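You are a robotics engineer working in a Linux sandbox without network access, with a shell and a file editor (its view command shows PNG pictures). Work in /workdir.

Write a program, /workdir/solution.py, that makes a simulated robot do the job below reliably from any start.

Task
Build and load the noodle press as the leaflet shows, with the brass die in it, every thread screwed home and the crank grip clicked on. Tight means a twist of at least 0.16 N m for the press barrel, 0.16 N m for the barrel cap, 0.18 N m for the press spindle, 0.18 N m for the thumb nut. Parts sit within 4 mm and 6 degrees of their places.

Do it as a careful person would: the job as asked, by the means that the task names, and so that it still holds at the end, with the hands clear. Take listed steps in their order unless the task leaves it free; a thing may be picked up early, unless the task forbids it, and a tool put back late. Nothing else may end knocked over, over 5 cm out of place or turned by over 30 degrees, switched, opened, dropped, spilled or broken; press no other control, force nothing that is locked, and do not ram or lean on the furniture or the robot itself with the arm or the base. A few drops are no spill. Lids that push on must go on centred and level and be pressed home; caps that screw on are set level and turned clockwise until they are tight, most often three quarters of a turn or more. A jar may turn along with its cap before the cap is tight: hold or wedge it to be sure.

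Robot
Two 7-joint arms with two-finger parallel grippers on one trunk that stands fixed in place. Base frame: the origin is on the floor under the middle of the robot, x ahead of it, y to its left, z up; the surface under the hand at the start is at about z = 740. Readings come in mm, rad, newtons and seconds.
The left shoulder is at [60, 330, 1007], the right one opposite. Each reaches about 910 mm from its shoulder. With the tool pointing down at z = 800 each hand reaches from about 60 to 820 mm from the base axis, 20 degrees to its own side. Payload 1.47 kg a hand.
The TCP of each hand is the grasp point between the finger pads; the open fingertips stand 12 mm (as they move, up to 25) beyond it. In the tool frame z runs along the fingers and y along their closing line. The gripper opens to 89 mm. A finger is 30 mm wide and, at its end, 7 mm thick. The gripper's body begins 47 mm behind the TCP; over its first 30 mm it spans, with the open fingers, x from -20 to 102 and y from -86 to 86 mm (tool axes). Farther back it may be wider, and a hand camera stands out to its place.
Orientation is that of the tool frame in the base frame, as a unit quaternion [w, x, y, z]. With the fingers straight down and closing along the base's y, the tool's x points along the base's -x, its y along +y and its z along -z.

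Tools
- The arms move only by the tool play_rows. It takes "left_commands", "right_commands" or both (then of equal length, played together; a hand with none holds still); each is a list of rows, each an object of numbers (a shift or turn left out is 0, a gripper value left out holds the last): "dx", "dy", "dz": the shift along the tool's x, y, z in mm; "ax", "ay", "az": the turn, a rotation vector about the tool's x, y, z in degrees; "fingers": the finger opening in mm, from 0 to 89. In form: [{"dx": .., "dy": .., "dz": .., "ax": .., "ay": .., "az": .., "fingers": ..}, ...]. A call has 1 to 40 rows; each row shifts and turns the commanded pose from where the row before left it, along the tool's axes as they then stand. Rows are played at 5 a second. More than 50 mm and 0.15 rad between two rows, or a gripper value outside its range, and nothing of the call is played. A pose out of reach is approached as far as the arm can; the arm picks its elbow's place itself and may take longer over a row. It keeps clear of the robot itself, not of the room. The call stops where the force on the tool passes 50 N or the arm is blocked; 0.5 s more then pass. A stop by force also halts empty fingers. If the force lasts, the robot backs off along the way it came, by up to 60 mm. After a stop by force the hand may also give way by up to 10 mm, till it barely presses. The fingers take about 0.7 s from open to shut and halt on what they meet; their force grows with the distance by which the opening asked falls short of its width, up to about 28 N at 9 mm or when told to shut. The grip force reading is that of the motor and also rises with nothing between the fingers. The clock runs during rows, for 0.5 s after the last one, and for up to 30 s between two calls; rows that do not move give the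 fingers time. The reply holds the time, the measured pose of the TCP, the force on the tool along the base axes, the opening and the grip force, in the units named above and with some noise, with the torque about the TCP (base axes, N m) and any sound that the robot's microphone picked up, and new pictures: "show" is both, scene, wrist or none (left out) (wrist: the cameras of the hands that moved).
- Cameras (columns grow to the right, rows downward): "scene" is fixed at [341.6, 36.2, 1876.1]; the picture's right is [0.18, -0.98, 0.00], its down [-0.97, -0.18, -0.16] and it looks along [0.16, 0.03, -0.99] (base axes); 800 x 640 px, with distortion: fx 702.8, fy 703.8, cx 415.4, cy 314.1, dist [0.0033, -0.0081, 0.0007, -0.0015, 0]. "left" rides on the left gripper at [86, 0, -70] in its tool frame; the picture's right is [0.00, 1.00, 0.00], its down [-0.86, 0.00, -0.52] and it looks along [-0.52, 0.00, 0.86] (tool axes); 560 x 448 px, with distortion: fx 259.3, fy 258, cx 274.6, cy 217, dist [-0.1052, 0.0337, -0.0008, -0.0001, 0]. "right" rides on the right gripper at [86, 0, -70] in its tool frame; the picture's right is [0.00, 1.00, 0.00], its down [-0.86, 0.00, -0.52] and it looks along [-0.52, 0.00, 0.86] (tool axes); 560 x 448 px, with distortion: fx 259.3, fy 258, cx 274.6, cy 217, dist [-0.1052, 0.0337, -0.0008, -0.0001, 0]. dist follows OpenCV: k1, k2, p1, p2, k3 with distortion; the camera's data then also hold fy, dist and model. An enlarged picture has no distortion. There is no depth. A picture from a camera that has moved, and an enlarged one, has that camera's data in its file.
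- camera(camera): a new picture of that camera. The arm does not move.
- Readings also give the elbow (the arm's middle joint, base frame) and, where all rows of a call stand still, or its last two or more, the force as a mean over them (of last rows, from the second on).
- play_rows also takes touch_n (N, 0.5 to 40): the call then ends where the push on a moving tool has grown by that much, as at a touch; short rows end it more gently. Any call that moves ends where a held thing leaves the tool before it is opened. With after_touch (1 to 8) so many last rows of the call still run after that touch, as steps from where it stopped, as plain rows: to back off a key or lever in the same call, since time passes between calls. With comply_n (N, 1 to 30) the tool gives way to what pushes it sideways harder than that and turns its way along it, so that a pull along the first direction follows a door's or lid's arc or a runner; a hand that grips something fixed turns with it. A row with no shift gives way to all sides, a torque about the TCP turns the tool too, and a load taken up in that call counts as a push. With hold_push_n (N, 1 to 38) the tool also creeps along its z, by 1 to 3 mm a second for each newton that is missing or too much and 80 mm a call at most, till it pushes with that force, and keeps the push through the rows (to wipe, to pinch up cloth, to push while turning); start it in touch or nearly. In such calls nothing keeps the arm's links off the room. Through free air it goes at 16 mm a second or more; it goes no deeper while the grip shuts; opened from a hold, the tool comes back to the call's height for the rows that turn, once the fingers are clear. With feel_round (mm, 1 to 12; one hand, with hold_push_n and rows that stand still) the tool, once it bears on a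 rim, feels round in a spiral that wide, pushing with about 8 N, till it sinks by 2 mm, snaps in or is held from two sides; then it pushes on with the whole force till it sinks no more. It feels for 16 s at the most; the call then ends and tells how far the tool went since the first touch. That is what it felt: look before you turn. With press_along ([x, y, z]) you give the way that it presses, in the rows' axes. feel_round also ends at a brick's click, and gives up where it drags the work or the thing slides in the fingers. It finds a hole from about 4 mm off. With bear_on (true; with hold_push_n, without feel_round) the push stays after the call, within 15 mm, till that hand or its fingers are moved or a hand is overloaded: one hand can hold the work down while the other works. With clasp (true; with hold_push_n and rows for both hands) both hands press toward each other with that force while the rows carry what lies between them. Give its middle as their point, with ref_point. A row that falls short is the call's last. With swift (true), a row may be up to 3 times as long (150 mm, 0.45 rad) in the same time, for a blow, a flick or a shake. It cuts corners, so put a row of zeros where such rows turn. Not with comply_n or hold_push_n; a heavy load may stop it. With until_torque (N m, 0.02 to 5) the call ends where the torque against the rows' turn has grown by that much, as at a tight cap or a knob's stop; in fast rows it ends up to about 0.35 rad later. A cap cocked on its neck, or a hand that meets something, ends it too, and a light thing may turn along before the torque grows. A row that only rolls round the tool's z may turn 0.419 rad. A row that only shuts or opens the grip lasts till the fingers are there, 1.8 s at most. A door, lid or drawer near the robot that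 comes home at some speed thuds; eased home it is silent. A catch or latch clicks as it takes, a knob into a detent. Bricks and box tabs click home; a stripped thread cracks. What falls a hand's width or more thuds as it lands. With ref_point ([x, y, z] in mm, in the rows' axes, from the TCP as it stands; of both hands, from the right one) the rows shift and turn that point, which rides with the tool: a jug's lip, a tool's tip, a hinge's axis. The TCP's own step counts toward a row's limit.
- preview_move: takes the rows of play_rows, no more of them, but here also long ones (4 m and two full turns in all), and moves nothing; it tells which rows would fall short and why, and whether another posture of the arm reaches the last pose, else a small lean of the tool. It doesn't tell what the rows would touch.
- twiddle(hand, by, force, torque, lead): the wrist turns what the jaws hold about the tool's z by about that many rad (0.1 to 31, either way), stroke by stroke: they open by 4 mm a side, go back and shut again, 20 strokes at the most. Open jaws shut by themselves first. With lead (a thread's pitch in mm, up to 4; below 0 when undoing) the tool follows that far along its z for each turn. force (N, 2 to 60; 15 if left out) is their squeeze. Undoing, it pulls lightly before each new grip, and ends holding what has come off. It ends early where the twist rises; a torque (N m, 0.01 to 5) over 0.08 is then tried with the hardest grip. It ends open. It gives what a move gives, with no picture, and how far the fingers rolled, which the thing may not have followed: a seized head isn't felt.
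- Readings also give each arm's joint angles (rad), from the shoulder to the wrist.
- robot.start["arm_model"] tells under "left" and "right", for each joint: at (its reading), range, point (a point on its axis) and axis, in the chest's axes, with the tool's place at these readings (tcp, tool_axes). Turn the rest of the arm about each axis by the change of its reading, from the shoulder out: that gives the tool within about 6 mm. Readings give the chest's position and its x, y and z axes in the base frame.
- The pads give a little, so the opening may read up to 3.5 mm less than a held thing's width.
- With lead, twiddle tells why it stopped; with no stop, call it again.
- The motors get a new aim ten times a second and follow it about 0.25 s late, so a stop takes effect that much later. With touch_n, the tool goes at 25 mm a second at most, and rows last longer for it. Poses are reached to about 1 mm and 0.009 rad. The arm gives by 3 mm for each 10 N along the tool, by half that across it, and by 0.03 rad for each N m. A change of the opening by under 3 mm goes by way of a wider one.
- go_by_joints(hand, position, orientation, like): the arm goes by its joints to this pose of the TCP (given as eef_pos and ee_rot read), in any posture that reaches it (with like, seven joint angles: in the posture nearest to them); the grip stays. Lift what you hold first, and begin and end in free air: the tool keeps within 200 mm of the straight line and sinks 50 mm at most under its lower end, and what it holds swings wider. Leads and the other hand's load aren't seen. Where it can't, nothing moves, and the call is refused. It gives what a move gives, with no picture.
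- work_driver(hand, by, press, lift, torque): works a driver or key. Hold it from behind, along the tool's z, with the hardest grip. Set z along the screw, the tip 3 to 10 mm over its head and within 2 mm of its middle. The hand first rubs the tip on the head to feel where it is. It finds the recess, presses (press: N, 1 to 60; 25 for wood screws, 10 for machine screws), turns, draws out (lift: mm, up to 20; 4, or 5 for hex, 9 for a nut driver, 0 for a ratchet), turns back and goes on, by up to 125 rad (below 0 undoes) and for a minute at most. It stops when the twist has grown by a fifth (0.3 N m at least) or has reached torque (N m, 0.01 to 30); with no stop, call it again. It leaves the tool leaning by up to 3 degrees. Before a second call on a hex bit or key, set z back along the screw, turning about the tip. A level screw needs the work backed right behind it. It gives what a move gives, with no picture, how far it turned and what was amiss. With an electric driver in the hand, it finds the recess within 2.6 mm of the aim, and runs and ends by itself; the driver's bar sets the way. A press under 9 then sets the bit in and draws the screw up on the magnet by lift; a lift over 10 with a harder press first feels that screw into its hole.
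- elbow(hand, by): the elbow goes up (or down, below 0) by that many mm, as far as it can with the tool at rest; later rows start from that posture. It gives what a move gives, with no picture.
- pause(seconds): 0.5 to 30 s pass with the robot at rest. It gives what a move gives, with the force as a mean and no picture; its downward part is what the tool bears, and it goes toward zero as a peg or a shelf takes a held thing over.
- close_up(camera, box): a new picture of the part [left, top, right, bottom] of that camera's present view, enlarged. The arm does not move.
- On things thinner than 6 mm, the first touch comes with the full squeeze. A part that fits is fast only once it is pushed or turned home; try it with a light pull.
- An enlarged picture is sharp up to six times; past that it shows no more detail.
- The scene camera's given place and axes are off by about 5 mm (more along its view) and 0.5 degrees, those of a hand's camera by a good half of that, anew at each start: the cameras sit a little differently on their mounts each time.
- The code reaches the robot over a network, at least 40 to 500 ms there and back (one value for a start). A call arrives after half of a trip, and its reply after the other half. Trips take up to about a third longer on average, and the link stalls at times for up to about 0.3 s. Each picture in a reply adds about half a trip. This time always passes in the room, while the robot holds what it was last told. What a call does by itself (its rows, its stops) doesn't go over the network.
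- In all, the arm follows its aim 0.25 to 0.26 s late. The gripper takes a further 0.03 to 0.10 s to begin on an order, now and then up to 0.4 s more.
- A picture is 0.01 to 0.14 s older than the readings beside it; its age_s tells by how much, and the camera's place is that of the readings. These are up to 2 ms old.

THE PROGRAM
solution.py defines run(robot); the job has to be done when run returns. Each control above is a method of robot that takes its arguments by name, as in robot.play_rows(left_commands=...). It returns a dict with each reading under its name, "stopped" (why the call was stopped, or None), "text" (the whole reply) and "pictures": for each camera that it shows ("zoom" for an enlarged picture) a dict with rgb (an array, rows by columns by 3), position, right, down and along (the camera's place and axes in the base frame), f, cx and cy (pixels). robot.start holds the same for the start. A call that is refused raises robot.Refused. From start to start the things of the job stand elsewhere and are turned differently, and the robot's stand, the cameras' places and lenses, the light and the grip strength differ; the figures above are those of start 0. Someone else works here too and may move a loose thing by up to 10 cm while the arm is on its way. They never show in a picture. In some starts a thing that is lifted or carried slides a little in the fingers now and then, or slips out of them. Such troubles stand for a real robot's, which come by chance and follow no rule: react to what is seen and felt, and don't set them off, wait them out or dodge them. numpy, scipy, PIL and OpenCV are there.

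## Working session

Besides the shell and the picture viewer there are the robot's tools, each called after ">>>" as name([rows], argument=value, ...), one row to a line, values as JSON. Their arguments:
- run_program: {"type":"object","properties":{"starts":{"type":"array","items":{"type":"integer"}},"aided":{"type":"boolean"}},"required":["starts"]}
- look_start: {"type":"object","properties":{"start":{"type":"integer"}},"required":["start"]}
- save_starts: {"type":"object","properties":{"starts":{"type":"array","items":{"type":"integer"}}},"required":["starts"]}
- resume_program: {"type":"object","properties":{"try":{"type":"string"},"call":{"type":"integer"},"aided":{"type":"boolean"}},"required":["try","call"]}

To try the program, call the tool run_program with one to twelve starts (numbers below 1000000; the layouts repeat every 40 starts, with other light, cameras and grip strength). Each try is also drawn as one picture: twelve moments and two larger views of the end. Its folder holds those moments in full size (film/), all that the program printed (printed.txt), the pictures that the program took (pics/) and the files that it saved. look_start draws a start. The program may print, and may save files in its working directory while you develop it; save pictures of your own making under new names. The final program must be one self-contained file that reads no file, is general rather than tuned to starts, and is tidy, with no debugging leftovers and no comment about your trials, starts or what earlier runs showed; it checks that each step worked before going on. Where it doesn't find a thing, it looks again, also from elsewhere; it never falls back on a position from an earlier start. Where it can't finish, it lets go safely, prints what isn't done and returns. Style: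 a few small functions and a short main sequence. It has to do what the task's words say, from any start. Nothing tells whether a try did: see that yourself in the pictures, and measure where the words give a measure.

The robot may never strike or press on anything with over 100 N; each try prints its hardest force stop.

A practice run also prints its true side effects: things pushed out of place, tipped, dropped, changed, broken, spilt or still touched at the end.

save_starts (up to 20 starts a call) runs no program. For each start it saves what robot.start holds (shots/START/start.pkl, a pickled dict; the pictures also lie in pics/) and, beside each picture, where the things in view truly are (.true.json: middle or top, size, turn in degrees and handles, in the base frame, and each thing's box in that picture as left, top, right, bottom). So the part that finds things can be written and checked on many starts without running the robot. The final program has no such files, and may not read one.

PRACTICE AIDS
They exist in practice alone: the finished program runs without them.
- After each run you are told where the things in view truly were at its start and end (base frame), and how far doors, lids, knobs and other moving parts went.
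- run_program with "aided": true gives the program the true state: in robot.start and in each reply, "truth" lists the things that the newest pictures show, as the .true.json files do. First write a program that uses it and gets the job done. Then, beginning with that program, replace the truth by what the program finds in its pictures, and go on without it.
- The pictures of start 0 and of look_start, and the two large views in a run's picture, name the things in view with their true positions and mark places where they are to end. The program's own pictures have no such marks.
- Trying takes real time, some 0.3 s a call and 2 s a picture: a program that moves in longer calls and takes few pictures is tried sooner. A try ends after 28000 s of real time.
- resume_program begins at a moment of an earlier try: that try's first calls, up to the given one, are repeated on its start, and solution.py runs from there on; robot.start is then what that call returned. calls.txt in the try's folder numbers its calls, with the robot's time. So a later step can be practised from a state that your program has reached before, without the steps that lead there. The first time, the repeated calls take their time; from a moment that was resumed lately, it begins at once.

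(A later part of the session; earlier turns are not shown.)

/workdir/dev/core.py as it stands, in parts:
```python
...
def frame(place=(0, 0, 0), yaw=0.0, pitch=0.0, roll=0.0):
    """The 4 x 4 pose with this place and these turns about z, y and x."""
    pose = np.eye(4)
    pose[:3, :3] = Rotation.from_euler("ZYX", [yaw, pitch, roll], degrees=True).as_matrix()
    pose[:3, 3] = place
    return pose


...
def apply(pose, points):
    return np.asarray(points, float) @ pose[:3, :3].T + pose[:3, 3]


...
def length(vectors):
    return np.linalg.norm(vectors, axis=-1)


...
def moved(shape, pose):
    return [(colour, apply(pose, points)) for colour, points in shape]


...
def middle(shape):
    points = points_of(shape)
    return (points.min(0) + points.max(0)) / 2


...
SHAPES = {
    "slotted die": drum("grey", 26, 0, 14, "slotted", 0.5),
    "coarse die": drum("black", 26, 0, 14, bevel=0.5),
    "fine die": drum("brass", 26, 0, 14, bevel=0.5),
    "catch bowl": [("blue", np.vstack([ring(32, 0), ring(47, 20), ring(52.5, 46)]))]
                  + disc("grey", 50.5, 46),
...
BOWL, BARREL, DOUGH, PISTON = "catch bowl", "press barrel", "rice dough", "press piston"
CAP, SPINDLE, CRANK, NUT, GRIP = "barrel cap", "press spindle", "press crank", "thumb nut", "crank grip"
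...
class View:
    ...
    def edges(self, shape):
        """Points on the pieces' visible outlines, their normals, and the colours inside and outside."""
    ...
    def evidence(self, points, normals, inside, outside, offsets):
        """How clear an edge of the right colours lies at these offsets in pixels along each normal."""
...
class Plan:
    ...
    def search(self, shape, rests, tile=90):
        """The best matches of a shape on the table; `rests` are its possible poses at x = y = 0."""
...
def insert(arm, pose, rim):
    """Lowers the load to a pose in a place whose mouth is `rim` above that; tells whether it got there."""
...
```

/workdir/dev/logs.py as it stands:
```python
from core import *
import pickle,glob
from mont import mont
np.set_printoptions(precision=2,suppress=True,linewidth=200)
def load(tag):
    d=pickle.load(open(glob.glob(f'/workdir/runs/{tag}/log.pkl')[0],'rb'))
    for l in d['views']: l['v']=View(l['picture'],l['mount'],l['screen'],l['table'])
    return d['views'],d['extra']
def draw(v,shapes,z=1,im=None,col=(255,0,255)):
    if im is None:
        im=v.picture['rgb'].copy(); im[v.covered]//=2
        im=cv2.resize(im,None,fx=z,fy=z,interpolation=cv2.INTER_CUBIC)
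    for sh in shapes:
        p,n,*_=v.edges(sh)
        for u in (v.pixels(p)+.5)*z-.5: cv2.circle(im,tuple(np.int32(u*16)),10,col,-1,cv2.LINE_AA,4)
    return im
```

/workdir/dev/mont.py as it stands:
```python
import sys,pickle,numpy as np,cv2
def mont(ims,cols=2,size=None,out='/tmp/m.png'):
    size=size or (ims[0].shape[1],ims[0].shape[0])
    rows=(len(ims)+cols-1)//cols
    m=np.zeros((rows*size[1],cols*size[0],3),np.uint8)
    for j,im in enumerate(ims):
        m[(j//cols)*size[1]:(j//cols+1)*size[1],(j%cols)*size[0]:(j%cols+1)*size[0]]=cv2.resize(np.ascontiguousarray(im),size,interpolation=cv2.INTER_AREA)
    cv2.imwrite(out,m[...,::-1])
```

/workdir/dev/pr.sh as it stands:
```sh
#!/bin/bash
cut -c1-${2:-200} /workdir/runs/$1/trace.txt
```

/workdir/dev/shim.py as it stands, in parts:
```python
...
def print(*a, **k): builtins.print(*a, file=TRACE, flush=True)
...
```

```bash
cd /workdir; bash dev/pr.sh 027_start1 200 | grep -v '^  File\|^    [a-z~^]\|^     *[~^]'
```

```text
/workdir/runs/027_start1
calibrated left [514.7 -50.  760. ] saucer says [515. -50.] offset [6.9 6.6 0. ]
calibrated right [514.6 -51.2 760. ] saucer says [515. -50.] offset [6.8 5.5 0. ]
take t105 r246 #38 slotted die
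 see#14 t132 take slotted die q0.06 mid[558.3 336.1 747. ] yaw0 change[ 8.8 -3.9] T[607, 349, 747] yaw172 tilt0 z[740, 754]
!! the slotted die is not where it was
Trying again, because the slotted die is not where it was.
recover t132 r295 #50
look_for t157 r353 #57 slotted die
 locate#19 t205 slotted die q0.73 from[607. 349. 747.] mid[606.9 349.2 747.1] slant179 (8s) T[607, 349, 747] yaw172 tilt0 z[740, 754]
take t205 r447 #68 slotted die
 see#21 t227 take slotted die q0.54 mid[607.2 349.3 747. ] yaw-105 change[ 0.3 -1.3] T[607, 349, 747] yaw172 tilt0 z[740, 754]
  took left [607. 349. 796.  -0.   0.   0.] 51.8 J [ 0.2  0.5 -0.2  1.9  0.2  0.8 -0.2]
 see#22 t245 check_load slotted die q0.61 mid[514.8  64.2 891.7] yaw90 change[-0.7] T[515, 64, 892] yaw-97 tilt0 z[885, 900]
insert t245 r519 #89 left [515.  65. 913.  90.  -0.   0.]
  inserted True [515.1  65.  755. ] aim [514.9  65.  755.5] J [ 0.8  0.5 -0.3  2.   0.2  0.7  1.9]
 see#23 t266 is_home slotted die q0.57 mid[514.7  65.1 762. ] yaw-0 change[-0.2  0.1] T[515, 65, 762] yaw-97 tilt0 z[755, 769]
take t266 r556 #102 coarse die
 see#25 t280 take coarse die q0.40 mid[620.2 251.4 747. ] yaw0 change[-0.9 -0.5] T[619, 251, 747] yaw90 tilt0 z[740, 754]
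  took left [622. 251. 799.   0. -15.   0.] 52.0 J [ 0.3  0.7 -0.3  1.5  0.2  1.2 -0. ]
 see#26 t300 check_load coarse die q0.41 mid[ 514.9 -165.3  892.6] yaw-120 change[1.3] T[516, -164, 892] yaw-30 tilt0 z[884, 899]
insert t300 r590 #124 left [ 514. -167.  916. -120.  -15.    0.]
  inserted True [ 514.9 -165.   755.1] aim [ 514.5 -165.   755.5] J [ 0.9  1.   0.1  1.  -0.3  1.2 -1.1]
 see#27 t319 is_home coarse die q0.47 mid[ 514.9 -163.8  762. ] yaw-0 change[0.4 1.2] T[516, -164, 762] yaw-30 tilt0 z[755, 769]
take t319 r621 #135 press barrel
 see#29 t355 take press barrel q0.50 mid[377.2 -43.3 792.5] yaw0 change[-0.4 -0. ] T[377, -43, 792] yaw158 tilt0 z[740, 845]
  took left [377. -43. 886. -45.   0.   0.] 52.8 J [ 0.8  0.2  0.   2.1 -0.   0.9  0.1]
set_down t371 r674 #156 left [377. -43. 886. -45.   0.   0.]
   [161 t382] play_ro touch_n=4 [519.0, 239.2, 837.2] F [-0.4, -0.1, -2.2] 52.8 stopped in row 16 (left hand): TOUCH; the commanded pose now lies on the row's line, as far along as t
take t387 r691 #165 catch bowl
 see#31 t399 take catch bowl q0.41 mid[372.6 174.5 763. ] yaw0 change[0.1 0.3] T[371, 175, 763] yaw-103 tilt0 z[740, 786]
  took left [347. 130. 833. -30.   0.  13.] 6.7 J [ 0.7 -0.1  0.   2.6 -0.3  0.7  0.4]
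 see#32 t420 check_load catch bowl q0.25 mid[410.  -49.3 845.4] yaw-0 change[1.7] T[411, -49, 843] yaw-167 tilt3 z[816, 871]
   [196 t433] play_ro touch_n=4 [437.3, -50.2, 809.5] F [0.1, 0.0, 0.0] 5.7 stopped in row 9 (left hand): TOUCH; the commanded pose now lies on the row's line, as far along as th
push_bowl t438 r754 #199
   [205 t453] play_ro touch_n=2.5 [443.9, -49.4, 806.1] F [0.0, 0.4, 0.4] 0.0 stopped in row 3 (left hand): TOUCH; the commanded pose now lies on the row's line, as far along as th
 see#33 t461 is_home catch bowl q0.41 mid[513.5 -51.3 783. ] yaw-0 change[-1.2 -1.4] T[515, -51, 783] yaw-168 tilt0 z[760, 806]
take t461 r782 #210 fine die
 see#35 t476 take fine die q0.55 mid[653.2 138.1 747. ] yaw0 change[-0.9 -0. ] T[653, 138, 747] yaw-89 tilt0 z[740, 754]
  took left [653. 138. 796. -15.   0.   0.] 51.7 J [ 0.4  0.7 -0.2  1.5  0.1  0.9 -0. ]
 see#36 t498 check_load fine die q0.51 mid[514.4 -49.8 884.1] yaw-45 change[-0.1] T[514, -50, 885] yaw-119 tilt0 z[877, 892]
insert t498 r822 #235 left [515. -50. 905. -45.  -0.   0.]
  inserted True [514.5 -49.8 847.2] aim [514.7 -50.  847. ] J [ 0.7  0.5  0.   1.6 -0.   1.  -0.1]
 see#37 t509 is_home fine die q0.47 mid[514.7 -50.  852. ] yaw-0 change[ 0. -0.] T[514, -50, 852] yaw-120 tilt0 z[845, 859]
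take t509 r844 #243 press barrel
 see#39 t532 take press barrel q0.49 mid[520.1 238.9 792.5] yaw105 change[1.2 0.1] T[520, 239, 792] yaw-173 tilt0 z[740, 845]
  took left [520. 239. 886. -15.   0.   0.] 52.8 J [ 0.4  0.1 -0.2  2.2  0.   0.9 -0.1]
 see#40 t548 check_load press barrel q0.54 mid[515.2 -49.7 953.8] yaw-45 change[-0.1] T[515, -49, 954] yaw158 tilt0 z[901, 1007]
insert t548 r889 #261 left [515. -50. 998. -45.  -0.   0.]
   [264 t555] play_ro touch_n=4 [515.1, -50.4, 947.7] F [-0.1, 0.0, -3.1] 52.8 stopped in row 14 (left hand): TOUCH; the commanded pose now lies on the row's line, as far along as t
  inserted True [514.6 -50.5 850.1] aim [514.7 -50.  850. ] J [ 0.7  0.4 -0.   1.5  0.   1.2 -0.1]
screw t557 r898 #266 press barrel
   [268 t604] twiddle by=21.707963267948966 [514.9, -50.3, 943.7] F [-0.9, -0.2, -0.6] 67.5 fingers rolled: 9.32 | strokes: 6 | stopped: the twist at the wrist rose to the torque asked for
 see#41 t610 is_home press barrel q0.46 mid[514.9 -49.9 897.5] yaw-0 change[0.2 0.1] T[515, -50, 898] yaw-16 tilt0 z[845, 950]
take t610 r990 #273 rice dough
 see#43 t635 take rice dough q0.47 mid[ 376.  -245.1  769. ] yaw0 change[1.1 0.3] T[377, -244, 769] yaw168 tilt0 z[740, 798]
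  took right [ 376. -245.  841.   15.    0.    0.] 44.0 J [ 0.1 -0.3  0.2  2.7  0.1  0.7 -0.1]
 see#44 t653 check_load rice dough q0.53 mid[513.9 -50.8 995.8] yaw30 change[-0.1] T[515, -50, 996] yaw-177 tilt1 z[967, 1025]
insert t653 r1057 #296 right [ 515.  -51. 1033.   30.   -0.    0.]
  inserted True [514.9 -51.3 910.2] aim [514.6 -51.2 912. ] J [ 0.2  0.2  0.4  1.8 -0.1  1.2  0.1]
 see#46 t678 is_home press crank q0.56 mid[549.6 -53.  878.5] yaw-0 change[ 1.  -1.8] T[643, -295, 759] yaw87 tilt0 z[740, 779]
take t678 r1104 #312 press piston
 see#48 t692 take press piston q0.71 mid[ 802.  -287.8  755.5] yaw0 change[-1.1  0.3] T[803, -287, 755] yaw12 tilt0 z[740, 771]
  took right [ 800. -288.  818.   -0.   15.    0.] 16.0 J [ 0.   0.9  0.1  1.1 -0.1  0.8  0.1]
 see#49 t707 check_load press piston q0.40 mid[515.1 -51.  984.2] yaw30 change[1.] T[516, -51, 983] yaw42 tilt0 z[968, 999]
insert t707 r1158 #331 right [ 513.  -52. 1015.   30.   15.    0.]
  inserted True [513.9 -50.8 933.8] aim [514.6 -51.2 934. ] J [ 0.2  0.   0.3  2.1 -0.   0.8  0.1]
 see#50 t725 is_home press piston q0.39 mid[514.9 -51.8 932.5] yaw-0 change[ 0.4 -0.7] T[515, -50, 932] yaw41 tilt0 z[917, 948]
take t725 r1192 #343 barrel cap
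 see#52 t740 take barrel cap q0.68 mid[ 374.6 -374.6  754.1] yaw0 change[-0.8  0.4] T[375, -374, 754] yaw-113 tilt0 z[740, 768]
   [363 t757] play_ro [374.6, -374.8, 807.6] F [0.0, -0.3, 0.4] 0.0 stopped in row 3 (right hand): the held thing left the tool
!! the barrel cap slipped out of the fingers
Trying again, because the barrel cap slipped out of the fingers.
recover t761 r1247 #367
look_for t781 r1294 #374 barrel cap
 locate#57 t835 barrel cap q0.65 from[ 362. -379.  754.] mid[ 366.2 -379.9  754.4] slant0 (12s) T[366, -379, 754] yaw-101 tilt0 z[740, 768]
take t835 r1389 #385 barrel cap
 see#59 t861 take barrel cap q0.67 mid[ 366.1 -380.2  754. ] yaw78 change[-0.1 -0.2] T[366, -379, 754] yaw-101 tilt0 z[740, 768]
  took right [ 366. -380.  808.  -12.    0.    0.] 60.8 J [-0.3 -0.2  0.1  2.8  0.1  0.6  0. ]
 see#60 t883 check_load barrel cap q0.48 mid[ 514.3  -51.2 1002.5] yaw30 change[1.1] T[514, -51, 1001] yaw-59 tilt0 z[987, 1016]
insert t883 r1465 #408 right [ 515.  -51. 1013.   30.   -0.    0.]
   [415 t893] play_ro touch_n=4 [515.3, -50.2, 968.2] F [0.8, 1.2, -0.3] 60.8 stopped in row 11 (right hand): TOUCH; the commanded pose now lies on the row's line, as far along as 
  inserted True [514.9 -50.4 943.5] aim [514.6 -51.2 943. ] J [ 0.1  0.3  0.5  1.8 -0.1  1.2  0.1]
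screw t895 r1491 #417 barrel cap
   [419 t954] twiddle by=21.707963267948966 [515.8, -49.9, 964.2] F [-0.6, -0.4, 0.1] 76.5 fingers rolled: 12.113 | strokes: 7 | stopped: the twist at the wrist rose to the torque asked for
 see#61 t959 is_home barrel cap q0.64 mid[514.8 -51.4 952. ] yaw-0 change[ 0.3 -0.2] T[515, -50, 952] yaw-60 tilt0 z[938, 966]
take t959 r1605 #424 press spindle
 see#63 t976 take press spindle q0.50 mid[659.9 -66.1 799.2] yaw78 change[-0.5  0.7] T[661, -65, 799] yaw-101 tilt0 z[746, 853]
!! the press spindle slipped out of the fingers
Trying again, because the press spindle slipped out of the fingers.
recover t990 r1642 #443
look_for t1011 r1671 #450 press spindle
 locate#68 t1040 press spindle q0.48 from[655. -70. 821.] mid[661.3 -66.6 801.1] slant0 (8s) T[661, -66, 799] yaw-97 tilt0 z[746, 853]
take t1040 r1710 #461 press spindle
 see#70 t1064 take press spindle q0.47 mid[661.  -67.1 801.1] yaw160 change[-0.3 -0.6] T[661, -66, 799] yaw-97 tilt0 z[746, 853]
  took right [661. -67. 898.  25.  -0.   0.] 26.1 J [-0.2  1.   1.   1.2 -0.8  1.4  0.3]
 see#71 t1081 check_load press spindle q0.28 mid[ 515.2  -51.  1083.7] yaw30 change[ 6.  -1.4] T[515, -51, 1076] yaw-92 tilt1 z[1022, 1130]
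insert t1081 r1751 #482 right [ 514.  -51. 1113.   30.    0.    0.]
   [486 t1087] play_ro touch_n=4 [514.5, -50.6, 1049.7] F [1.0, 2.4, -0.2] 26.1 stopped in row 3 (right hand): TOUCH; the commanded pose now lies on the row's line, as far along as t
   [488 t1105] play_ro hold_push_n=8 feel_round=4 [514.8, -50.5, 1049.2] F [6.5, 7.5, 3.7] 26.1 the right tool went since the first touch: [0.5, 0.0, -0.5]
   [490 t1107] play_ro touch_n=4 [515.0, -50.4, 1049.2] F [0.9, 0.9, -0.1] 26.1 stopped in row 3 (right hand): TOUCH; the commanded pose now lies on the row's line, as far along as t
  inserted False [513.2 -50.7 967.1] aim [514.6 -51.2 960. ] J [-0.4  0.5  1.3  1.5 -0.5  1.5  0.4]
   [492 t1110] play_ro [513.8, -50.8, 1111.8] F [-0.5, 1.1, 0.7] 0.1 stopped in row 8 (right hand): the held thing left the tool
!! the press spindle slipped out of the fingers
Trying again, because the press spindle slipped out of the fingers.
recover t1114 r1789 #496
look_for t1136 r1817 #503 press spindle
 locate#76 t1165 press spindle q0.49 from[ 515.  -50. 1001.] mid[ 514.8  -51.  1014.4] slant0 (9s) T[515, -50, 1013] yaw-94 tilt0 z[960, 1067]
screw t1165 r1855 #514 press spindle
   [527 t1255] twiddle by=30.0 [515.1, -49.7, 1037.6] F [0.4, 0.8, 0.0] 38.5 fingers rolled: 18.151 | strokes: 7
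   [528 t1278] twiddle by=16.123333882308142 [515.5, -50.0, 1037.4] F [0.2, 0.4, 0.6] 39.5 fingers rolled: 1.536 | strokes: 3 | stopped: the twist at the wrist rose to the torque asked for
 see#77 t1284 is_home press spindle q0.69 mid[ 514.8  -51.1 1001.2] yaw-0 change[0.3 0.1] T[515, -50, 1001] yaw-148 tilt0 z[948, 1055]
take t1284 r1963 #533 press crank
 see#79 t1296 take press crank q0.51 mid[ 642.2 -296.1  759.5] yaw87 change[-0.2 -0.6 -0. ] T[643, -295, 759] yaw87 tilt0 z[740, 779]
  took right [ 640. -330.  823.  -93.    0.   -0.] 22.2 J [-0.   0.5  0.   1.8 -0.   0.9  1.6]
 see#80 t1322 check_load press crank q0.47 mid[ 513.8  -85.  1107.5] yaw-90 change[ 2.6 -0.1] T[514, -86, 1105] yaw-91 tilt0 z[1085, 1125]
insert t1322 r2026 #557 right [ 515.  -51. 1113.   90.    0.    0.]
   [564 t1336] play_ro touch_n=4 [515.1, -49.2, 1056.1] F [-0.2, 2.3, -0.6] 22.2 stopped in row 31 (right hand): TOUCH; the commanded pose now lies on the row's line, as far along as 
   [566 t1354] play_ro hold_push_n=8 feel_round=4 [514.6, -48.8, 1055.6] F [0.0, 2.6, 8.2] 21.9 the right tool went since the first touch: [-0.4, 0.5, -0.6]
   [568 t1356] play_ro touch_n=4 [514.9, -49.0, 1055.5] F [1.7, 3.4, 0.4] 21.9 stopped in row 4 (right hand): TOUCH; the commanded pose now lies on the row's line, as far along as t
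  inserted True [ 514.7  -49.6 1030.1] aim [ 514.6  -51.2 1028. ] J [ 0.2  0.2  0.5  1.5 -0.1  1.4 -0.9]
 see#81 t1366 is_home press crank q0.46 mid[ 514.2  -84.1 1047.5] yaw-90 change[-0.2  1.1 -0.3] T[514, -86, 1044] yaw-90 tilt8 z[1019, 1070]
take t1366 r2134 #575 thumb nut
 see#83 t1386 take thumb nut q0.53 mid[ 732.5 -177.7  747.5] yaw0 change[-0.5 -0.6] T[733, -177, 747] yaw70 tilt0 z[740, 755]
  took right [ 733. -178.  799.   15.    0.    0.] 29.0 J [ 0.1  1.   0.1  1.  -0.1  1.1  0. ]
 see#84 t1406 check_load thumb nut q0.37 mid[ 514.8  -50.3 1088.7] yaw30 change[0.6] T[515, -50, 1088] yaw86 tilt1 z[1080, 1096]
insert t1406 r2202 #599 right [ 514.  -51. 1109.   30.   -0.    0.]
   [601 t1411] play_ro touch_n=4 [514.1, -50.6, 1076.7] F [-0.2, 0.3, 0.7] 29.0 stopped in row 11 (right hand): TOUCH; the commanded pose now lies on the row's line, as far along as 
  inserted True [ 514.3  -50.5 1047.9] aim [ 514.6  -51.2 1048. ] J [ 0.3  0.2  0.3  1.5 -0.1  1.5  0.1]
screw t1413 r2216 #603 thumb nut
   [605 t1476] twiddle by=30.0 [514.8, -49.9, 1074.3] F [0.6, -0.3, 0.8] 43.9 fingers rolled: 18.326 | strokes: 7
   [606 t1536] twiddle by=30.0 [515.4, -50.0, 1072.1] F [0.1, -0.3, -0.4] 41.8 fingers rolled: 15.708 | strokes: 6
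   [607 t1570] twiddle by=30.0 [515.2, -50.0, 1071.2] F [-0.1, 0.1, 0.3] 41.8 fingers rolled: 4.311 | strokes: 4 | stopped: the twist at the wrist rose to the torque asked for
 see#85 t1575 is_home thumb nut q0.37 mid[ 514.7  -51.2 1047.5] yaw-0 change[ 0.1 -0.1] T[515, -50, 1048] yaw63 tilt0 z[1040, 1055]
 see#86 t1575 find_crank press crank q0.42 mid[ 511.9  -85.  1047.5] yaw-95 change[ 0.4  0.1 -5.1] T[512, -84, 1047] yaw-95 tilt0 z[1028, 1067]
take t1575 r2480 #613 crank grip
 see#88 t1592 take crank grip q0.43 mid[ 644.2 -150.1  791. ] yaw78 change[0.8 0.3] T[644, -149, 791] yaw-101 tilt0 z[770, 812]
  took right [ 644. -152.  859.   78.   15.    0.] 22.7 J [ 0.2  0.5  0.   1.7  0.3  0.8 -1.3]
 see#89 t1610 find_crank press crank q0.43 mid[ 511.9  -85.1 1047.5] yaw-95 change[-0.  -0.2  0.1] T[512, -84, 1047] yaw-95 tilt0 z[1028, 1067]
 see#90 t1610 check_load crank grip q0.25 mid[ 508.2 -121.4 1104.5] yaw30 change[-0.7] T[509, -121, 1105] yaw-149 tilt0 z[1084, 1126]
insert t1610 r2523 #636 right [ 507. -122. 1132.   30.   15.    0.]
   [640 t1621] play_ro touch_n=4 [506.1, -121.4, 1088.0] F [0.6, 1.9, 0.6] 22.7 heard: snap | stopped in row 31 (right hand): TOUCH; the commanded pose now lies on the row's line, as far along as 
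  inserted True [ 508.1 -120.2 1040.4] aim [ 508.8 -121.  1040. ] J [ 0.4 -0.2  0.1  2.   0.   1.1 -0.1]
click t1626 r2552 #644
   [660 t1649] play_ro touch_n=7 [509.1, -119.8, 1085.7] F [1.5, 1.1, 1.1] 22.8 stopped in row 2 (right hand): TOUCH; the commanded pose now lies on the row's line, as far along as t
 see#91 t1658 is_home crank grip q0.49 mid[ 509.3 -120.5 1061. ] yaw0 change[0.6 0.5] T[509, -120, 1061] yaw-149 tilt0 z[1040, 1082]
JOINTS [  -2.7   -1.1   -1.8    0.8   -1.1    0.4   -2.5 -477.4] [  2.    1.2   2.7   2.8   0.3   2.1   2.7 538.8]
END ran t1664 r2631 events 4 BAD grip[-6  1  0]t0 (1) crank yaw -95.0
```

```bash
cd /workdir; bash dev/pr.sh 027_start46 170 | grep -v '^  File\|^    [a-z~^]\|^     *[~^]' | grep 'took\|inserted\|!!\|spindle\|crank\|nut\|locate\|twiddle'; cat > /tmp/t3.py <<'E'
import sys; sys.path.insert(0,'/workdir/dev')
from logs import *
def qual(v,shape,pose):
    o=v.edges(moved(shape,pose))
    if len(o[0])<10: return 0
    scale=v.picture['f']/length(apply(pose,middle(shape))-v.pose[:3,3])
    off=np.arange(-24,25)/2; e=v.evidence(*o,off); w=max(.8,.5*scale)
    return (e*np.exp(-.5*(off/w)**2)).max(1).mean()
rows=[]
for f in sorted(glob.glob('/workdir/runs/02[2-7]*/log.pkl')):
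    tag=f.split('/')[-2]
    try: V,_=load(tag)
    except Exception: continue
    for i,l in enumerate(V):
        if 'check_load' in l['by'] and 'pose' in l and l.get('name') in l['truth']:
            n=l['name']; sh=SHAPES[n]; t=l['truth'][n]
            true=t['centre'][2]-apply(l['pose'],middle(sh))[2]
            dz=np.arange(-12,9); q=np.array([qual(l['v'],sh,frame((0,0,d))@l['pose']) for d in dz])
            rows.append((n,tag,i,true,t['tilt'],dz[q.argmax()],q.max(),q[11:14].max(),q))
for r in sorted(rows,key=lambda r:r[0]): print(f'{r[0][-7:]:8}{r[1][1:]:11}{r[2]:3} true{r[3]:5.1f} t{r[4]:<2} best{r[5]:3} ratio{r[6]/(r[7]+1e-6):5.2f}',' '.join(f'{int(x*99):2d}' for x in r[8]))
E
OMP_NUM_THREADS=1 python /tmp/t3.py > /tmp/t3.out; wc -l /tmp/t3.out; awk '{print}' /tmp/t3.out | cut -c1-125 | grep 'spindle\|s crank\|nk grip\|ch bowl'
```

```text
  took left [617. 225. 796. -15.   0.   0.] 52.0 J [ 0.8  0.7 -0.7  1.8  0.6  0.9 -0.4]
  inserted True [514.6  15.1 755.9] aim [514.2  15.1 755.5] J [ 1.5  0.9 -1.   1.8  0.9  1.   1.6]
  took right [645. 113. 799.  30.  15.   0.] 52.1 J [-2.1 -1.1  2.5  1.2  0.7  0.9 -0.2]
  inserted True [ 515.  -215.1  755.3] aim [ 515.3 -215.3  755.5] J [-2.  -0.4  2.2  2.3  1.   0.7 -1.9]
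  took left [307. -32. 833. -60.  -0.  13.] 7.5 J [ 2.1  0.2 -1.   2.3 -0.1  0.7  0.1]
  took left [443. 244. 796.   0.   0.   0.] 51.3 J [ 1.5  0.2 -1.2  2.5  0.4  0.6 -0.1]
  inserted True [515.  -99.1 848. ] aim [514.4 -99.9 847. ] J [ 1.3  0.8 -0.8  1.4  0.6  1.2 -0.3]
  took right [ 666. -143.  886.   15.    0.    0.] 53.5 J [-2.2 -0.9  2.1  1.3  0.8  1.3 -0.4]
  inserted True [ 515.5 -100.   850.1] aim [ 515.3 -100.3  850. ] J [-1.5 -0.5  1.8  1.9  0.6  1.2 -0.5]
   [241 t501] twiddle by=21.707963267948966 [515.0, -99.1, 944.8] F [-0.3, -0.4, 0.3] 67.6 fingers rolled: 8.936 | strokes: 5 | stopped: the twist at the wrist rose to th
  took left [ 305. -166.  841.  -60.    0.    0.] 43.9 J [ 1.1  0.4 -0.   1.9  0.   0.8  0. ]
  inserted True [ 513.8 -100.   908.7] aim [514.4 -99.9 912. ] J [ 0.9  0.6 -0.2  1.3  0.1  1.3 -0.1]
 see#37 t580 is_home press crank q0.52 mid[548.3 -99.2 878.5] yaw0 change[-0.1  0.6] T[532, -476, 759] yaw92 tilt0 z[740, 779]
  took right [ 639. -401.  815.   -0.    0.    0.] 16.1 J [-0.8  0.7  0.8  1.7 -0.6  1.   0.3]
  inserted True [515.7 -99.4 932.3] aim [ 515.3 -100.3  934. ] J [-0.6  0.3  1.2  1.8 -0.3  1.2  0.2]
  took right [ 785. -122.  811.   15.   15.    0.] 61.4 J [-0.1  1.1  0.7  1.  -0.7  1.   0.3]
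!! the barrel cap slipped out of the fingers
 locate#48 t757 barrel cap q0.69 from[ 759. -185.  754.] mid[ 760.5 -183.1  753.7] slant0 (9s) T[760, -183, 754] yaw-105 tilt0 z[740, 768]
  took right [ 760. -184.  811.   18.   15.    0.] 62.3 J [-0.3  1.   0.8  1.3 -0.9  0.9  0.3]
  inserted True [515.8 -99.6 943.8] aim [ 515.3 -100.3  943. ] J [-1.2  0.4  1.7  2.1 -0.5  0.8  0.3]
   [412 t885] twiddle by=21.707963267948966 [515.0, -99.9, 965.7] F [0.0, 0.1, 0.1] 77.2 fingers rolled: 12.549 | strokes: 7 | stopped: the twist at the wrist rose to the
take t892 r1400 #417 press spindle
 see#54 t907 take press spindle q0.42 mid[ 620.6 -240.8  799.2] yaw113 change[-1.3 -0.8] T[620, -240, 799] yaw-66 tilt0 z[746, 853]
  took right [ 621. -241.  897.    8.    0.    0.] 25.1 J [-0.2  0.4  0.4  1.7 -0.2  1.   0.1]
 see#55 t931 check_load press spindle q0.35 mid[ 513.6 -100.5 1081. ] yaw30 change[2.3 4. ] T[514, -100, 1079] yaw-44 tilt0 z[1025, 1133]
  inserted True [ 512.4 -101.7  961.8] aim [ 515.3 -100.3  960. ] J [-0.   0.   0.5  1.8 -0.   1.3 -0. ]
screw t956 r1518 #452 press spindle
   [454 t1018] twiddle by=30.0 [514.6, -100.2, 1036.4] F [-0.6, 0.5, -0.9] 38.6 fingers rolled: 18.326 | strokes: 7
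   [455 t1042] twiddle by=15.948333882308141 [513.3, -100.7, 1036.0] F [0.2, 0.1, 0.8] 38.8 fingers rolled: 1.518 | strokes: 3 | stopped: the twist at the wrist rose to t
 see#56 t1047 is_home press spindle q0.67 mid[ 515.5 -100.3 1001.2] yaw-0 change[0.2 0. ] T[515, -100, 1001] yaw-92 tilt0 z[948, 1055]
take t1047 r1650 #460 press crank
 see#58 t1060 take press crank q0.47 mid[ 532.8 -477.4  759.5] yaw92 change[ 0.6 -0.7  1.7] T[532, -476, 759] yaw92 tilt0 z[740, 779]
  took right [ 534. -511.  823.  -88.    0.    0.] 22.2 J [-0.3  0.3 -0.1  2.1  0.1  0.7  1.1]
 see#59 t1086 check_load press crank q0.27 mid[ 514.8 -134.6 1105.4] yaw-90 change[ 1.1 -3.5] T[515, -136, 1104] yaw-90 tilt4 z[1081, 1127]
  inserted True [ 514.4  -99.4 1028.8] aim [ 515.3 -100.3 1028. ] J [ 0.3  0.1  0.2  1.7 -0.   1.4 -1.1]
 see#60 t1108 is_home press crank q0.45 mid[ 515.4 -133.5 1047.5] yaw-90 change[0.  0.8 0.2] T[515, -136, 1044] yaw-90 tilt8 z[1019, 1070]
take t1108 r1722 #497 thumb nut
 see#62 t1124 take thumb nut q0.48 mid[ 820.2 -284.4  747.5] yaw0 change[0.1 0.6] T[819, -284, 747] yaw18 tilt0 z[740, 755]
  took right [ 818. -284.  802.   -0.   15.    0.] 27.4 J [ 0.   1.1  0.1  1.  -0.1  0.8  0.1]
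 see#63 t1148 check_load thumb nut q0.31 mid[ 515.2 -100.4 1087.9] yaw30 change[0.2] T[514, -101, 1088] yaw53 tilt1 z[1080, 1095]
  inserted True [ 515.8  -99.8 1047.5] aim [ 515.3 -100.3 1048. ] J [ 0.2 -0.1  0.3  1.9  0.1  1.1 -0.1]
screw t1158 r1779 #529 thumb nut
   [543 t1237] twiddle by=30.0 [515.1, -100.0, 1072.7] F [-0.1, -0.2, 0.3] 44.9 fingers rolled: 18.85 | strokes: 7
   [544 t1306] twiddle by=30.0 [515.0, -99.7, 1069.3] F [0.8, 0.0, 0.6] 44.9 fingers rolled: 19.024 | strokes: 7
   [545 t1326] twiddle by=28.444578948924025 [515.2, -99.6, 1069.4] F [-0.1, 0.1, 0.0] 45.5 fingers rolled: 0.035 | strokes: 2 | stopped: the twist at the wrist rose to t
 see#64 t1331 is_home thumb nut q0.38 mid[ 515.6 -100.3 1047.5] yaw-0 change[ 0.3 -0. ] T[515, -100, 1048] yaw29 tilt0 z[1040, 1055]
 see#65 t1331 find_crank press crank q0.41 mid[ 516.4 -133.7 1047.5] yaw-89 change[0.5 0.6 1. ] T[516, -134, 1047] yaw-89 tilt0 z[1028, 1067]
take t1331 r1994 #551 crank grip
 see#67 t1347 take crank grip q0.48 mid[ 655.4 -318.2  791. ] yaw113 change[0.3 0.1] T[655, -318, 791] yaw-66 tilt0 z[770, 812]
  took right [ 655. -318.  856.    8.    0.    0.] 23.0 J [ 0.   0.5  0.   1.6 -0.   1.  -0.1]
 see#68 t1365 find_crank press crank q0.48 mid[ 516.3 -134.3 1047.5] yaw-89 change[-0.  -0.6 -0. ] T[516, -134, 1047] yaw-89 tilt0 z[1028, 1067]
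 see#69 t1365 check_load crank grip q0.24 mid[ 516.7 -169.8 1105.8] yaw30 change[0.5] T[516, -170, 1105] yaw-46 tilt0 z[1084, 1126]
  inserted True [ 517.  -169.2 1040. ] aim [ 516.9 -170.3 1040. ] J [ 0.2  0.   0.2  1.7 -0.   1.5 -0.2]
 see#70 t1398 is_home crank grip q0.45 mid[ 517.  -170.2 1061. ] yaw0 change[0.1 0.1] T[517, -170, 1061] yaw-46 tilt0 z[1040, 1082]
END ran t1404 r2140 events 1 GOOD crank yaw -89.0
122 /tmp/t3.out
ch bowl 22_start1   30 true -0.3 t0  best  0 ratio 1.00  5  6  7  7  8  9  9 11 15 16 20 43 45 26 19 12  7  6  5  5  5
ch bowl 22_start1   31 true -0.8 t2  best  0 ratio 1.00  4  4  4  5  5  6  8 10 14 19 29 32 36 23 16 11  7  7  7  7  6
ch bowl 22_start10  33 true  1.2 t1  best  1 ratio 1.00 11 10  9  9 10 11 12 16 26 20 15 19 23 30 14  9  7  7  6  6  6
ch bowl 22_start10  34 true  0.8 t1  best  2 ratio 1.36  6  6  6  6  6  7  9 11 14 25 27 16 17 21 29 14 10 10  9 10  9
ch bowl 22_start2   29 true  0.2 t0  best  1 ratio 1.00  4  5  7  8  8  8  8  9 12 13 13 24 34 41 27 14  8  8  8  7  7
ch bowl 22_start2   30 true  0.1 t0  best  1 ratio 1.00  4  5  6  6  6  7  7  7  9 10  9 13 32 40 38 18 10  9  9  9  9
ch bowl 22_start7   25 true  0.2 t0  best  0 ratio 1.00 10  9  9  9  9  9 10 11 13 19 32 26 40 24 10  8  8  7  7  7  7
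ch bowl 22_start7   26 true -1.0 t4  best  3 ratio 1.38  5  5  5  5  5  6  6  9 16 19 20 20 17 16 19 27 16  9  8  8  8
ch bowl 22_start9   25 true -0.2 t0  best  0 ratio 1.00  8  9  9 10 10 10 11 12 13 17 32 41 42 20 10  8  8  7  7  6  6
ch bowl 22_start9   26 true -0.6 t1  best -3 ratio 2.33  8  8  8  8  8  9 12 14 25 48 46 20 11 10  9  8  8  7  7  8  8
ch bowl 27_start1   32 true -0.7 t3  best  2 ratio 1.03  5  6  6  6  8 10 10  9 13 17 23 25 25 28 29 14 10  9  8  8  7
ch bowl 27_start12  23 true -0.4 t0  best  1 ratio 1.00  5  4  5  5  5  6  7  8 11 12 14 18 33 50 31 21 17 10  8  8  8
ch bowl 27_start46  23 true -0.5 t0  best  0 ratio 1.00  5  5  6  7  8  8 10 12 14 13 17 39 50 29 16 11  9  9  8  8  7
nk grip 22_start10  79 true  0.1 t0  best  0 ratio 1.00 11 11 12 11 10 10 12 13 14 14 16 24 40 26 18 13 11 10  9 10  9
nk grip 22_start10  81 true  0.2 t0  best  0 ratio 1.00  9  8  8  8  6  7  9 11 13 16 21 29 42 37 22 14 10  7  6  6  6
nk grip 27_start1   90 true -0.1 t0  best  0 ratio 1.00 12 12 13 14 15 15 15 15 16 18 22 28 28 22 19 18 16 14 12 10  9
nk grip 27_start46  69 true -0.3 t0  best  1 ratio 1.00  9  8  7  8  8  9 10 10 12 12 13 16 25 26 17 15 13 11  9  8  8
s crank 22_start10  68 true  0.5 t0  best  0 ratio 1.00 20 22 22 22 23 23 23 23 24 24 24 30 39 36 30 27 26 26 26 24 22
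s crank 22_start10  69 true  0.0 t0  best  0 ratio 1.00 21 20 20 21 22 26 27 29 31 34 34 40 51 47 40 34 30 29 28 24 23
s crank 22_start2   64 true  0.6 t0  best  1 ratio 1.00 12 11 11 11 13 15 15 14 15 17 19 31 52 52 30 16 17 15 15 13 14
s crank 27_start1   80 true  0.0 t0  best  2 ratio 1.31 17 19 22 25 24 24 25 26 27 30 31 31 30 37 49 48 33 29 25 22 22
s crank 27_start12  52 true -0.5 t0  best -4 ratio 1.01 37 40 41 45 47 49 52 54 57 56 56 56 55 55 53 52 48 44 40 35 33
s crank 27_start12  53 true -3.4 t6  best  2 ratio 1.03 31 29 26 24 24 24 25 27 30 34 41 47 50 53 55 53 49 44 41 35 31
s crank 27_start12  54 true -3.1 t7  best  0 ratio 1.00 31 29 29 29 29 32 35 40 41 47 53 57 58 57 55 49 43 38 33 28 25
s crank 27_start46  59 true -2.4 t4  best  1 ratio 1.00 17 16 16 15 15 14 14 16 19 21 18 18 22 26 24 18 17 16 17 17 14
spindle 22_start10  63 true  0.8 t1  best  0 ratio 1.00 22 22 23 24 24 23 25 25 26 28 31 36 42 36 32 33 32 32 32 30 29
spindle 22_start10  64 true  0.1 t1  best -1 ratio 1.00 24 25 25 25 26 27 27 27 32 36 39 48 42 37 37 37 36 35 33 34 32
spindle 22_start2   59 true -0.3 t0  best -1 ratio 1.00 21 22 23 23 22 23 24 24 24 26 34 39 39 37 32 29 27 26 26 25 25
spindle 22_start2   60 true  0.6 t0  best  0 ratio 1.00 21 21 21 20 22 22 22 22 23 24 26 32 37 34 31 26 25 23 21 21 22
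spindle 27_start1   71 true -1.7 t1  best  2 ratio 1.00 21 21 21 22 22 22 22 22 23 25 28 32 33 33 33 33 31 29 29 28 29
spindle 27_start12  48 true -0.1 t1  best  0 ratio 1.00 23 23 23 23 23 23 24 24 25 27 30 33 35 35 34 34 32 30 29 28 27
spindle 27_start46  55 true  0.3 t0  best  3 ratio 1.09 21 21 22 23 22 23 23 24 23 25 26 27 32 34 36 38 33 31 31 29 29
```

```bash
cd /workdir; python - <<'E'
import re
for l in open('/tmp/t3.out'):
    m=re.search(r'true\s*(\S+) t(\d+)\s+best\s*(\S+) ratio\s*(\S+)',l)
    if abs(float(m[1]))>1.5 or abs(int(m[3]))>1: print(l[:125].rstrip())
E
```

```text
ch bowl 22_start10  34 true  0.8 t1  best  2 ratio 1.36  6  6  6  6  6  7  9 11 14 25 27 16 17 21 29 14 10 10  9 10  9
ch bowl 22_start7   26 true -1.0 t4  best  3 ratio 1.38  5  5  5  5  5  6  6  9 16 19 20 20 17 16 19 27 16  9  8  8  8
ch bowl 22_start9   26 true -0.6 t1  best -3 ratio 2.33  8  8  8  8  8  9 12 14 25 48 46 20 11 10  9  8  8  7  7  8  8
ch bowl 27_start1   32 true -0.7 t3  best  2 ratio 1.03  5  6  6  6  8 10 10  9 13 17 23 25 25 28 29 14 10  9  8  8  7
rse die 22_start10  25 true -0.4 t0  best  2 ratio 1.00 13 14 13 13 12 12 12 12 14 17 22 29 34 38 39 34 29 24 19 16 14
rse die 22_start2   25 true  0.4 t1  best  2 ratio 1.18 19 14 10  9  9  9  8  7  7  8 13 26 35 35 42 33 18 11  9  9 10
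rse die 22_start5   30 true -5.2 t3  best -3 ratio 1.33 11 12 13 16 18 21 26 29 33 39 38 29 24 21 18 17 16 16 16 18 17
rse die 22_start5   31 true -4.6 t1  best -5 ratio 1.62 11 12 13 15 19 25 35 46 45 37 32 28 23 18 15 14 14 14 15 17 18
rse die 22_start5   32 true -4.1 t0  best -4 ratio 1.53 11 11 13 15 18 23 32 41 44 39 33 29 23 19 16 14 13 14 15 17 14
rse die 22_start5   33 true -4.6 t0  best -4 ratio 1.45 15 15 16 18 21 24 30 37 43 42 34 29 27 22 18 13 11 10 10 11 11
rse die 22_start5   34 true -4.4 t1  best -3 ratio 1.43 15 15 16 18 19 23 29 35 42 42 35 29 27 23 18 14 11 11 10 10 11
rse die 22_start5   35 true -4.4 t0  best -3 ratio 1.55 16 15 15 16 18 21 27 36 45 46 36 29 29 29 24 18 14 11 10 10 11
s crank 27_start1   80 true  0.0 t0  best  2 ratio 1.31 17 19 22 25 24 24 25 26 27 30 31 31 30 37 49 48 33 29 25 22 22
s crank 27_start12  52 true -0.5 t0  best -4 ratio 1.01 37 40 41 45 47 49 52 54 57 56 56 56 55 55 53 52 48 44 40 35 33
s crank 27_start12  53 true -3.4 t6  best  2 ratio 1.03 31 29 26 24 24 24 25 27 30 34 41 47 50 53 55 53 49 44 41 35 31
s crank 27_start12  54 true -3.1 t7  best  0 ratio 1.00 31 29 29 29 29 32 35 40 41 47 53 57 58 57 55 49 43 38 33 28 25
s crank 27_start46  59 true -2.4 t4  best  1 ratio 1.00 17 16 16 15 15 14 14 16 19 21 18 18 22 26 24 18 17 16 17 17 14
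spindle 27_start1   71 true -1.7 t1  best  2 ratio 1.00 21 21 21 22 22 22 22 22 23 25 28 32 33 33 33 33 31 29 29 28 29
spindle 27_start46  55 true  0.3 t0  best  3 ratio 1.09 21 21 22 23 22 23 23 24 23 25 26 27 32 34 36 38 33 31 31 29 29
```

```bash
cd /workdir/dev; python - <<'E'
from logs import *
for tag in ('027_start1','027_start46','027_start12'):
    V,_=load(tag); last=None
    for i,l in enumerate(V):
        T=l['truth']
        if T.get(SPINDLE,{}).get('centre',[0,0,0])[2] in (1000,1001,1002):
            s=[(n[-5:],T[n]['yaw'],T[n]['tilt']) for n in (BARREL,CAP,SPINDLE,CRANK,NUT) if n in T]
            print(tag,i,round(l['t']),l['by'][-3:],s)
E
```

```text
027_start1 77 1284 ['is_home', 'measure', 'view'] [('arrel', -21.0, 0), ('l cap', -60.0, 0), ('indle', -148.0, 0), ('crank', 87.0, 0), ('b nut', 70.0, 0)]
027_start1 78 1292 ['g', 'take', 'view'] [('arrel', -21.0, 0), ('l cap', -60.0, 0), ('indle', -148.0, 0), ('crank', 87.0, 0), ('b nut', 70.0, 0)]
027_start1 79 1296 ['take', 'measure', 'view'] [('arrel', -21.0, 0), ('l cap', -60.0, 0), ('indle', -148.0, 0), ('crank', 87.0, 0), ('b nut', 70.0, 0)]
027_start1 80 1322 ['check_load', 'measure', 'view'] [('arrel', -21.0, 0), ('l cap', -60.0, 0), ('indle', -148.0, 0), ('crank', -91.0, 0), ('b nut', 70.0, 0)]
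027_start1 81 1366 ['is_home', 'measure', 'view'] [('arrel', -21.0, 0), ('l cap', -60.0, 0), ('indle', -147.0, 0), ('crank', -90.0, 8), ('b nut', 70.0, 0)]
027_start1 82 1374 ['g', 'take', 'view'] [('arrel', -21.0, 0), ('l cap', -60.0, 0), ('indle', -147.0, 0), ('crank', -90.0, 8), ('b nut', 70.0, 0)]
027_start1 83 1386 ['take', 'measure', 'view'] [('arrel', -21.0, 0), ('l cap', -60.0, 0), ('indle', -147.0, 0), ('crank', -90.0, 8), ('b nut', 70.0, 0)]
027_start1 84 1406 ['check_load', 'measure', 'view'] [('arrel', -21.0, 0), ('l cap', -60.0, 0), ('indle', -147.0, 0), ('crank', -90.0, 8), ('b nut', 86.0, 1)]
027_start1 85 1575 ['is_home', 'measure', 'view'] [('arrel', -21.0, 0), ('l cap', -60.0, 0), ('indle', -141.0, 0), ('crank', -95.0, 0), ('b nut', 63.0, 0)]
027_start1 86 1575 ['find_crank', 'measure', 'view'] [('arrel', -21.0, 0), ('l cap', -60.0, 0), ('indle', -141.0, 0), ('crank', -95.0, 0), ('b nut', 63.0, 0)]
027_start1 87 1585 ['g', 'take', 'view'] [('arrel', -21.0, 0), ('l cap', -60.0, 0), ('indle', -141.0, 0), ('crank', -95.0, 0), ('b nut', 63.0, 0)]
027_start1 88 1592 ['take', 'measure', 'view'] [('arrel', -21.0, 0), ('l cap', -60.0, 0), ('indle', -141.0, 0), ('crank', -95.0, 0), ('b nut', 63.0, 0)]
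027_start1 89 1610 ['find_crank', 'measure', 'view'] [('arrel', -21.0, 0), ('l cap', -60.0, 0), ('indle', -141.0, 0), ('crank', -95.0, 0), ('b nut', 63.0, 0)]
027_start1 90 1610 ['check_load', 'measure', 'view'] [('arrel', -21.0, 0), ('l cap', -60.0, 0), ('indle', -141.0, 0), ('crank', -95.0, 0), ('b nut', 63.0, 0)]
027_start1 91 1658 ['is_home', 'measure', 'view'] [('arrel', -21.0, 0), ('l cap', -60.0, 0), ('indle', -140.0, 0), ('crank', -95.0, 0), ('b nut', 64.0, 0)]
027_start46 56 1047 ['is_home', 'measure', 'view'] [('arrel', -176.0, 0), ('l cap', -108.0, 0), ('indle', -92.0, 0), ('crank', 92.0, 0), ('b nut', 18.0, 0)]
027_start46 57 1055 ['g', 'take', 'view'] [('arrel', -176.0, 0), ('l cap', -108.0, 0), ('indle', -92.0, 0), ('crank', 92.0, 0), ('b nut', 18.0, 0)]
027_start46 58 1060 ['take', 'measure', 'view'] [('arrel', -176.0, 0), ('l cap', -108.0, 0), ('indle', -92.0, 0), ('crank', 92.0, 0), ('b nut', 18.0, 0)]
027_start46 59 1086 ['check_load', 'measure', 'view'] [('arrel', -176.0, 0), ('l cap', -108.0, 0), ('indle', -92.0, 0), ('crank', -90.0, 4), ('b nut', 18.0, 0)]
027_start46 60 1108 ['is_home', 'measure', 'view'] [('arrel', -176.0, 0), ('l cap', -108.0, 0), ('indle', -92.0, 0), ('crank', -90.0, 8), ('b nut', 18.0, 0)]
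027_start46 61 1118 ['g', 'take', 'view'] [('arrel', -176.0, 0), ('l cap', -108.0, 0), ('indle', -92.0, 0), ('crank', -90.0, 8), ('b nut', 18.0, 0)]
027_start46 62 1124 ['take', 'measure', 'view'] [('arrel', -176.0, 0), ('l cap', -108.0, 0), ('indle', -92.0, 0), ('crank', -90.0, 8), ('b nut', 18.0, 0)]
027_start46 63 1148 ['check_load', 'measure', 'view'] [('arrel', -176.0, 0), ('l cap', -108.0, 0), ('indle', -92.0, 0), ('crank', -90.0, 8), ('b nut', 53.0, 1)]
027_start46 64 1331 ['is_home', 'measure', 'view'] [('arrel', -176.0, 0), ('l cap', -108.0, 0), ('indle', -96.0, 0), ('crank', -89.0, 0), ('b nut', 29.0, 0)]
027_start46 65 1331 ['find_crank', 'measure', 'view'] [('arrel', -176.0, 0), ('l cap', -108.0, 0), ('indle', -96.0, 0), ('crank', -89.0, 0), ('b nut', 29.0, 0)]
027_start46 66 1340 ['g', 'take', 'view'] [('arrel', -176.0, 0), ('l cap', -108.0, 0), ('indle', -96.0, 0), ('crank', -89.0, 0), ('b nut', 29.0, 0)]
027_start46 67 1347 ['take', 'measure', 'view'] [('arrel', -176.0, 0), ('l cap', -108.0, 0), ('indle', -96.0, 0), ('crank', -89.0, 0), ('b nut', 29.0, 0)]
027_start46 68 1365 ['find_crank', 'measure', 'view'] [('arrel', -176.0, 0), ('l cap', -108.0, 0), ('indle', -96.0, 0), ('crank', -89.0, 0), ('b nut', 29.0, 0)]
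027_start46 69 1365 ['check_load', 'measure', 'view'] [('arrel', -176.0, 0), ('l cap', -108.0, 0), ('indle', -96.0, 0), ('crank', -89.0, 0), ('b nut', 29.0, 0)]
027_start46 70 1398 ['is_home', 'measure', 'view'] [('arrel', -176.0, 0), ('l cap', -108.0, 0), ('indle', -95.0, 0), ('crank', -89.0, 0), ('b nut', 29.0, 0)]
027_start12 49 834 ['is_home', 'measure', 'view'] [('arrel', -89.0, 0), ('l cap', -82.0, 0), ('indle', -112.0, 0), ('crank', 154.0, 0), ('b nut', -169.0, 0)]
027_start12 50 839 ['g', 'take', 'view'] [('arrel', -89.0, 0), ('l cap', -82.0, 0), ('indle', -112.0, 0), ('crank', 154.0, 0), ('b nut', -169.0, 0)]
027_start12 51 844 ['take', 'measure', 'view'] [('arrel', -89.0, 0), ('l cap', -82.0, 0), ('indle', -112.0, 0), ('crank', 154.0, 0), ('b nut', -169.0, 0)]
027_start12 52 867 ['check_load', 'measure', 'view'] [('arrel', -89.0, 0), ('l cap', -82.0, 0), ('indle', -112.0, 0), ('crank', -91.0, 0), ('b nut', -169.0, 0)]
027_start12 53 888 ['check_load', 'measure', 'view'] [('arrel', -89.0, 0), ('l cap', -82.0, 0), ('indle', -112.0, 0), ('crank', -90.0, 6), ('b nut', -169.0, 0)]
027_start12 54 904 ['check_load', 'measure', 'view'] [('arrel', -89.0, 0), ('l cap', -82.0, 0), ('indle', -112.0, 0), ('crank', -90.0, 7), ('b nut', -169.0, 0)]
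```

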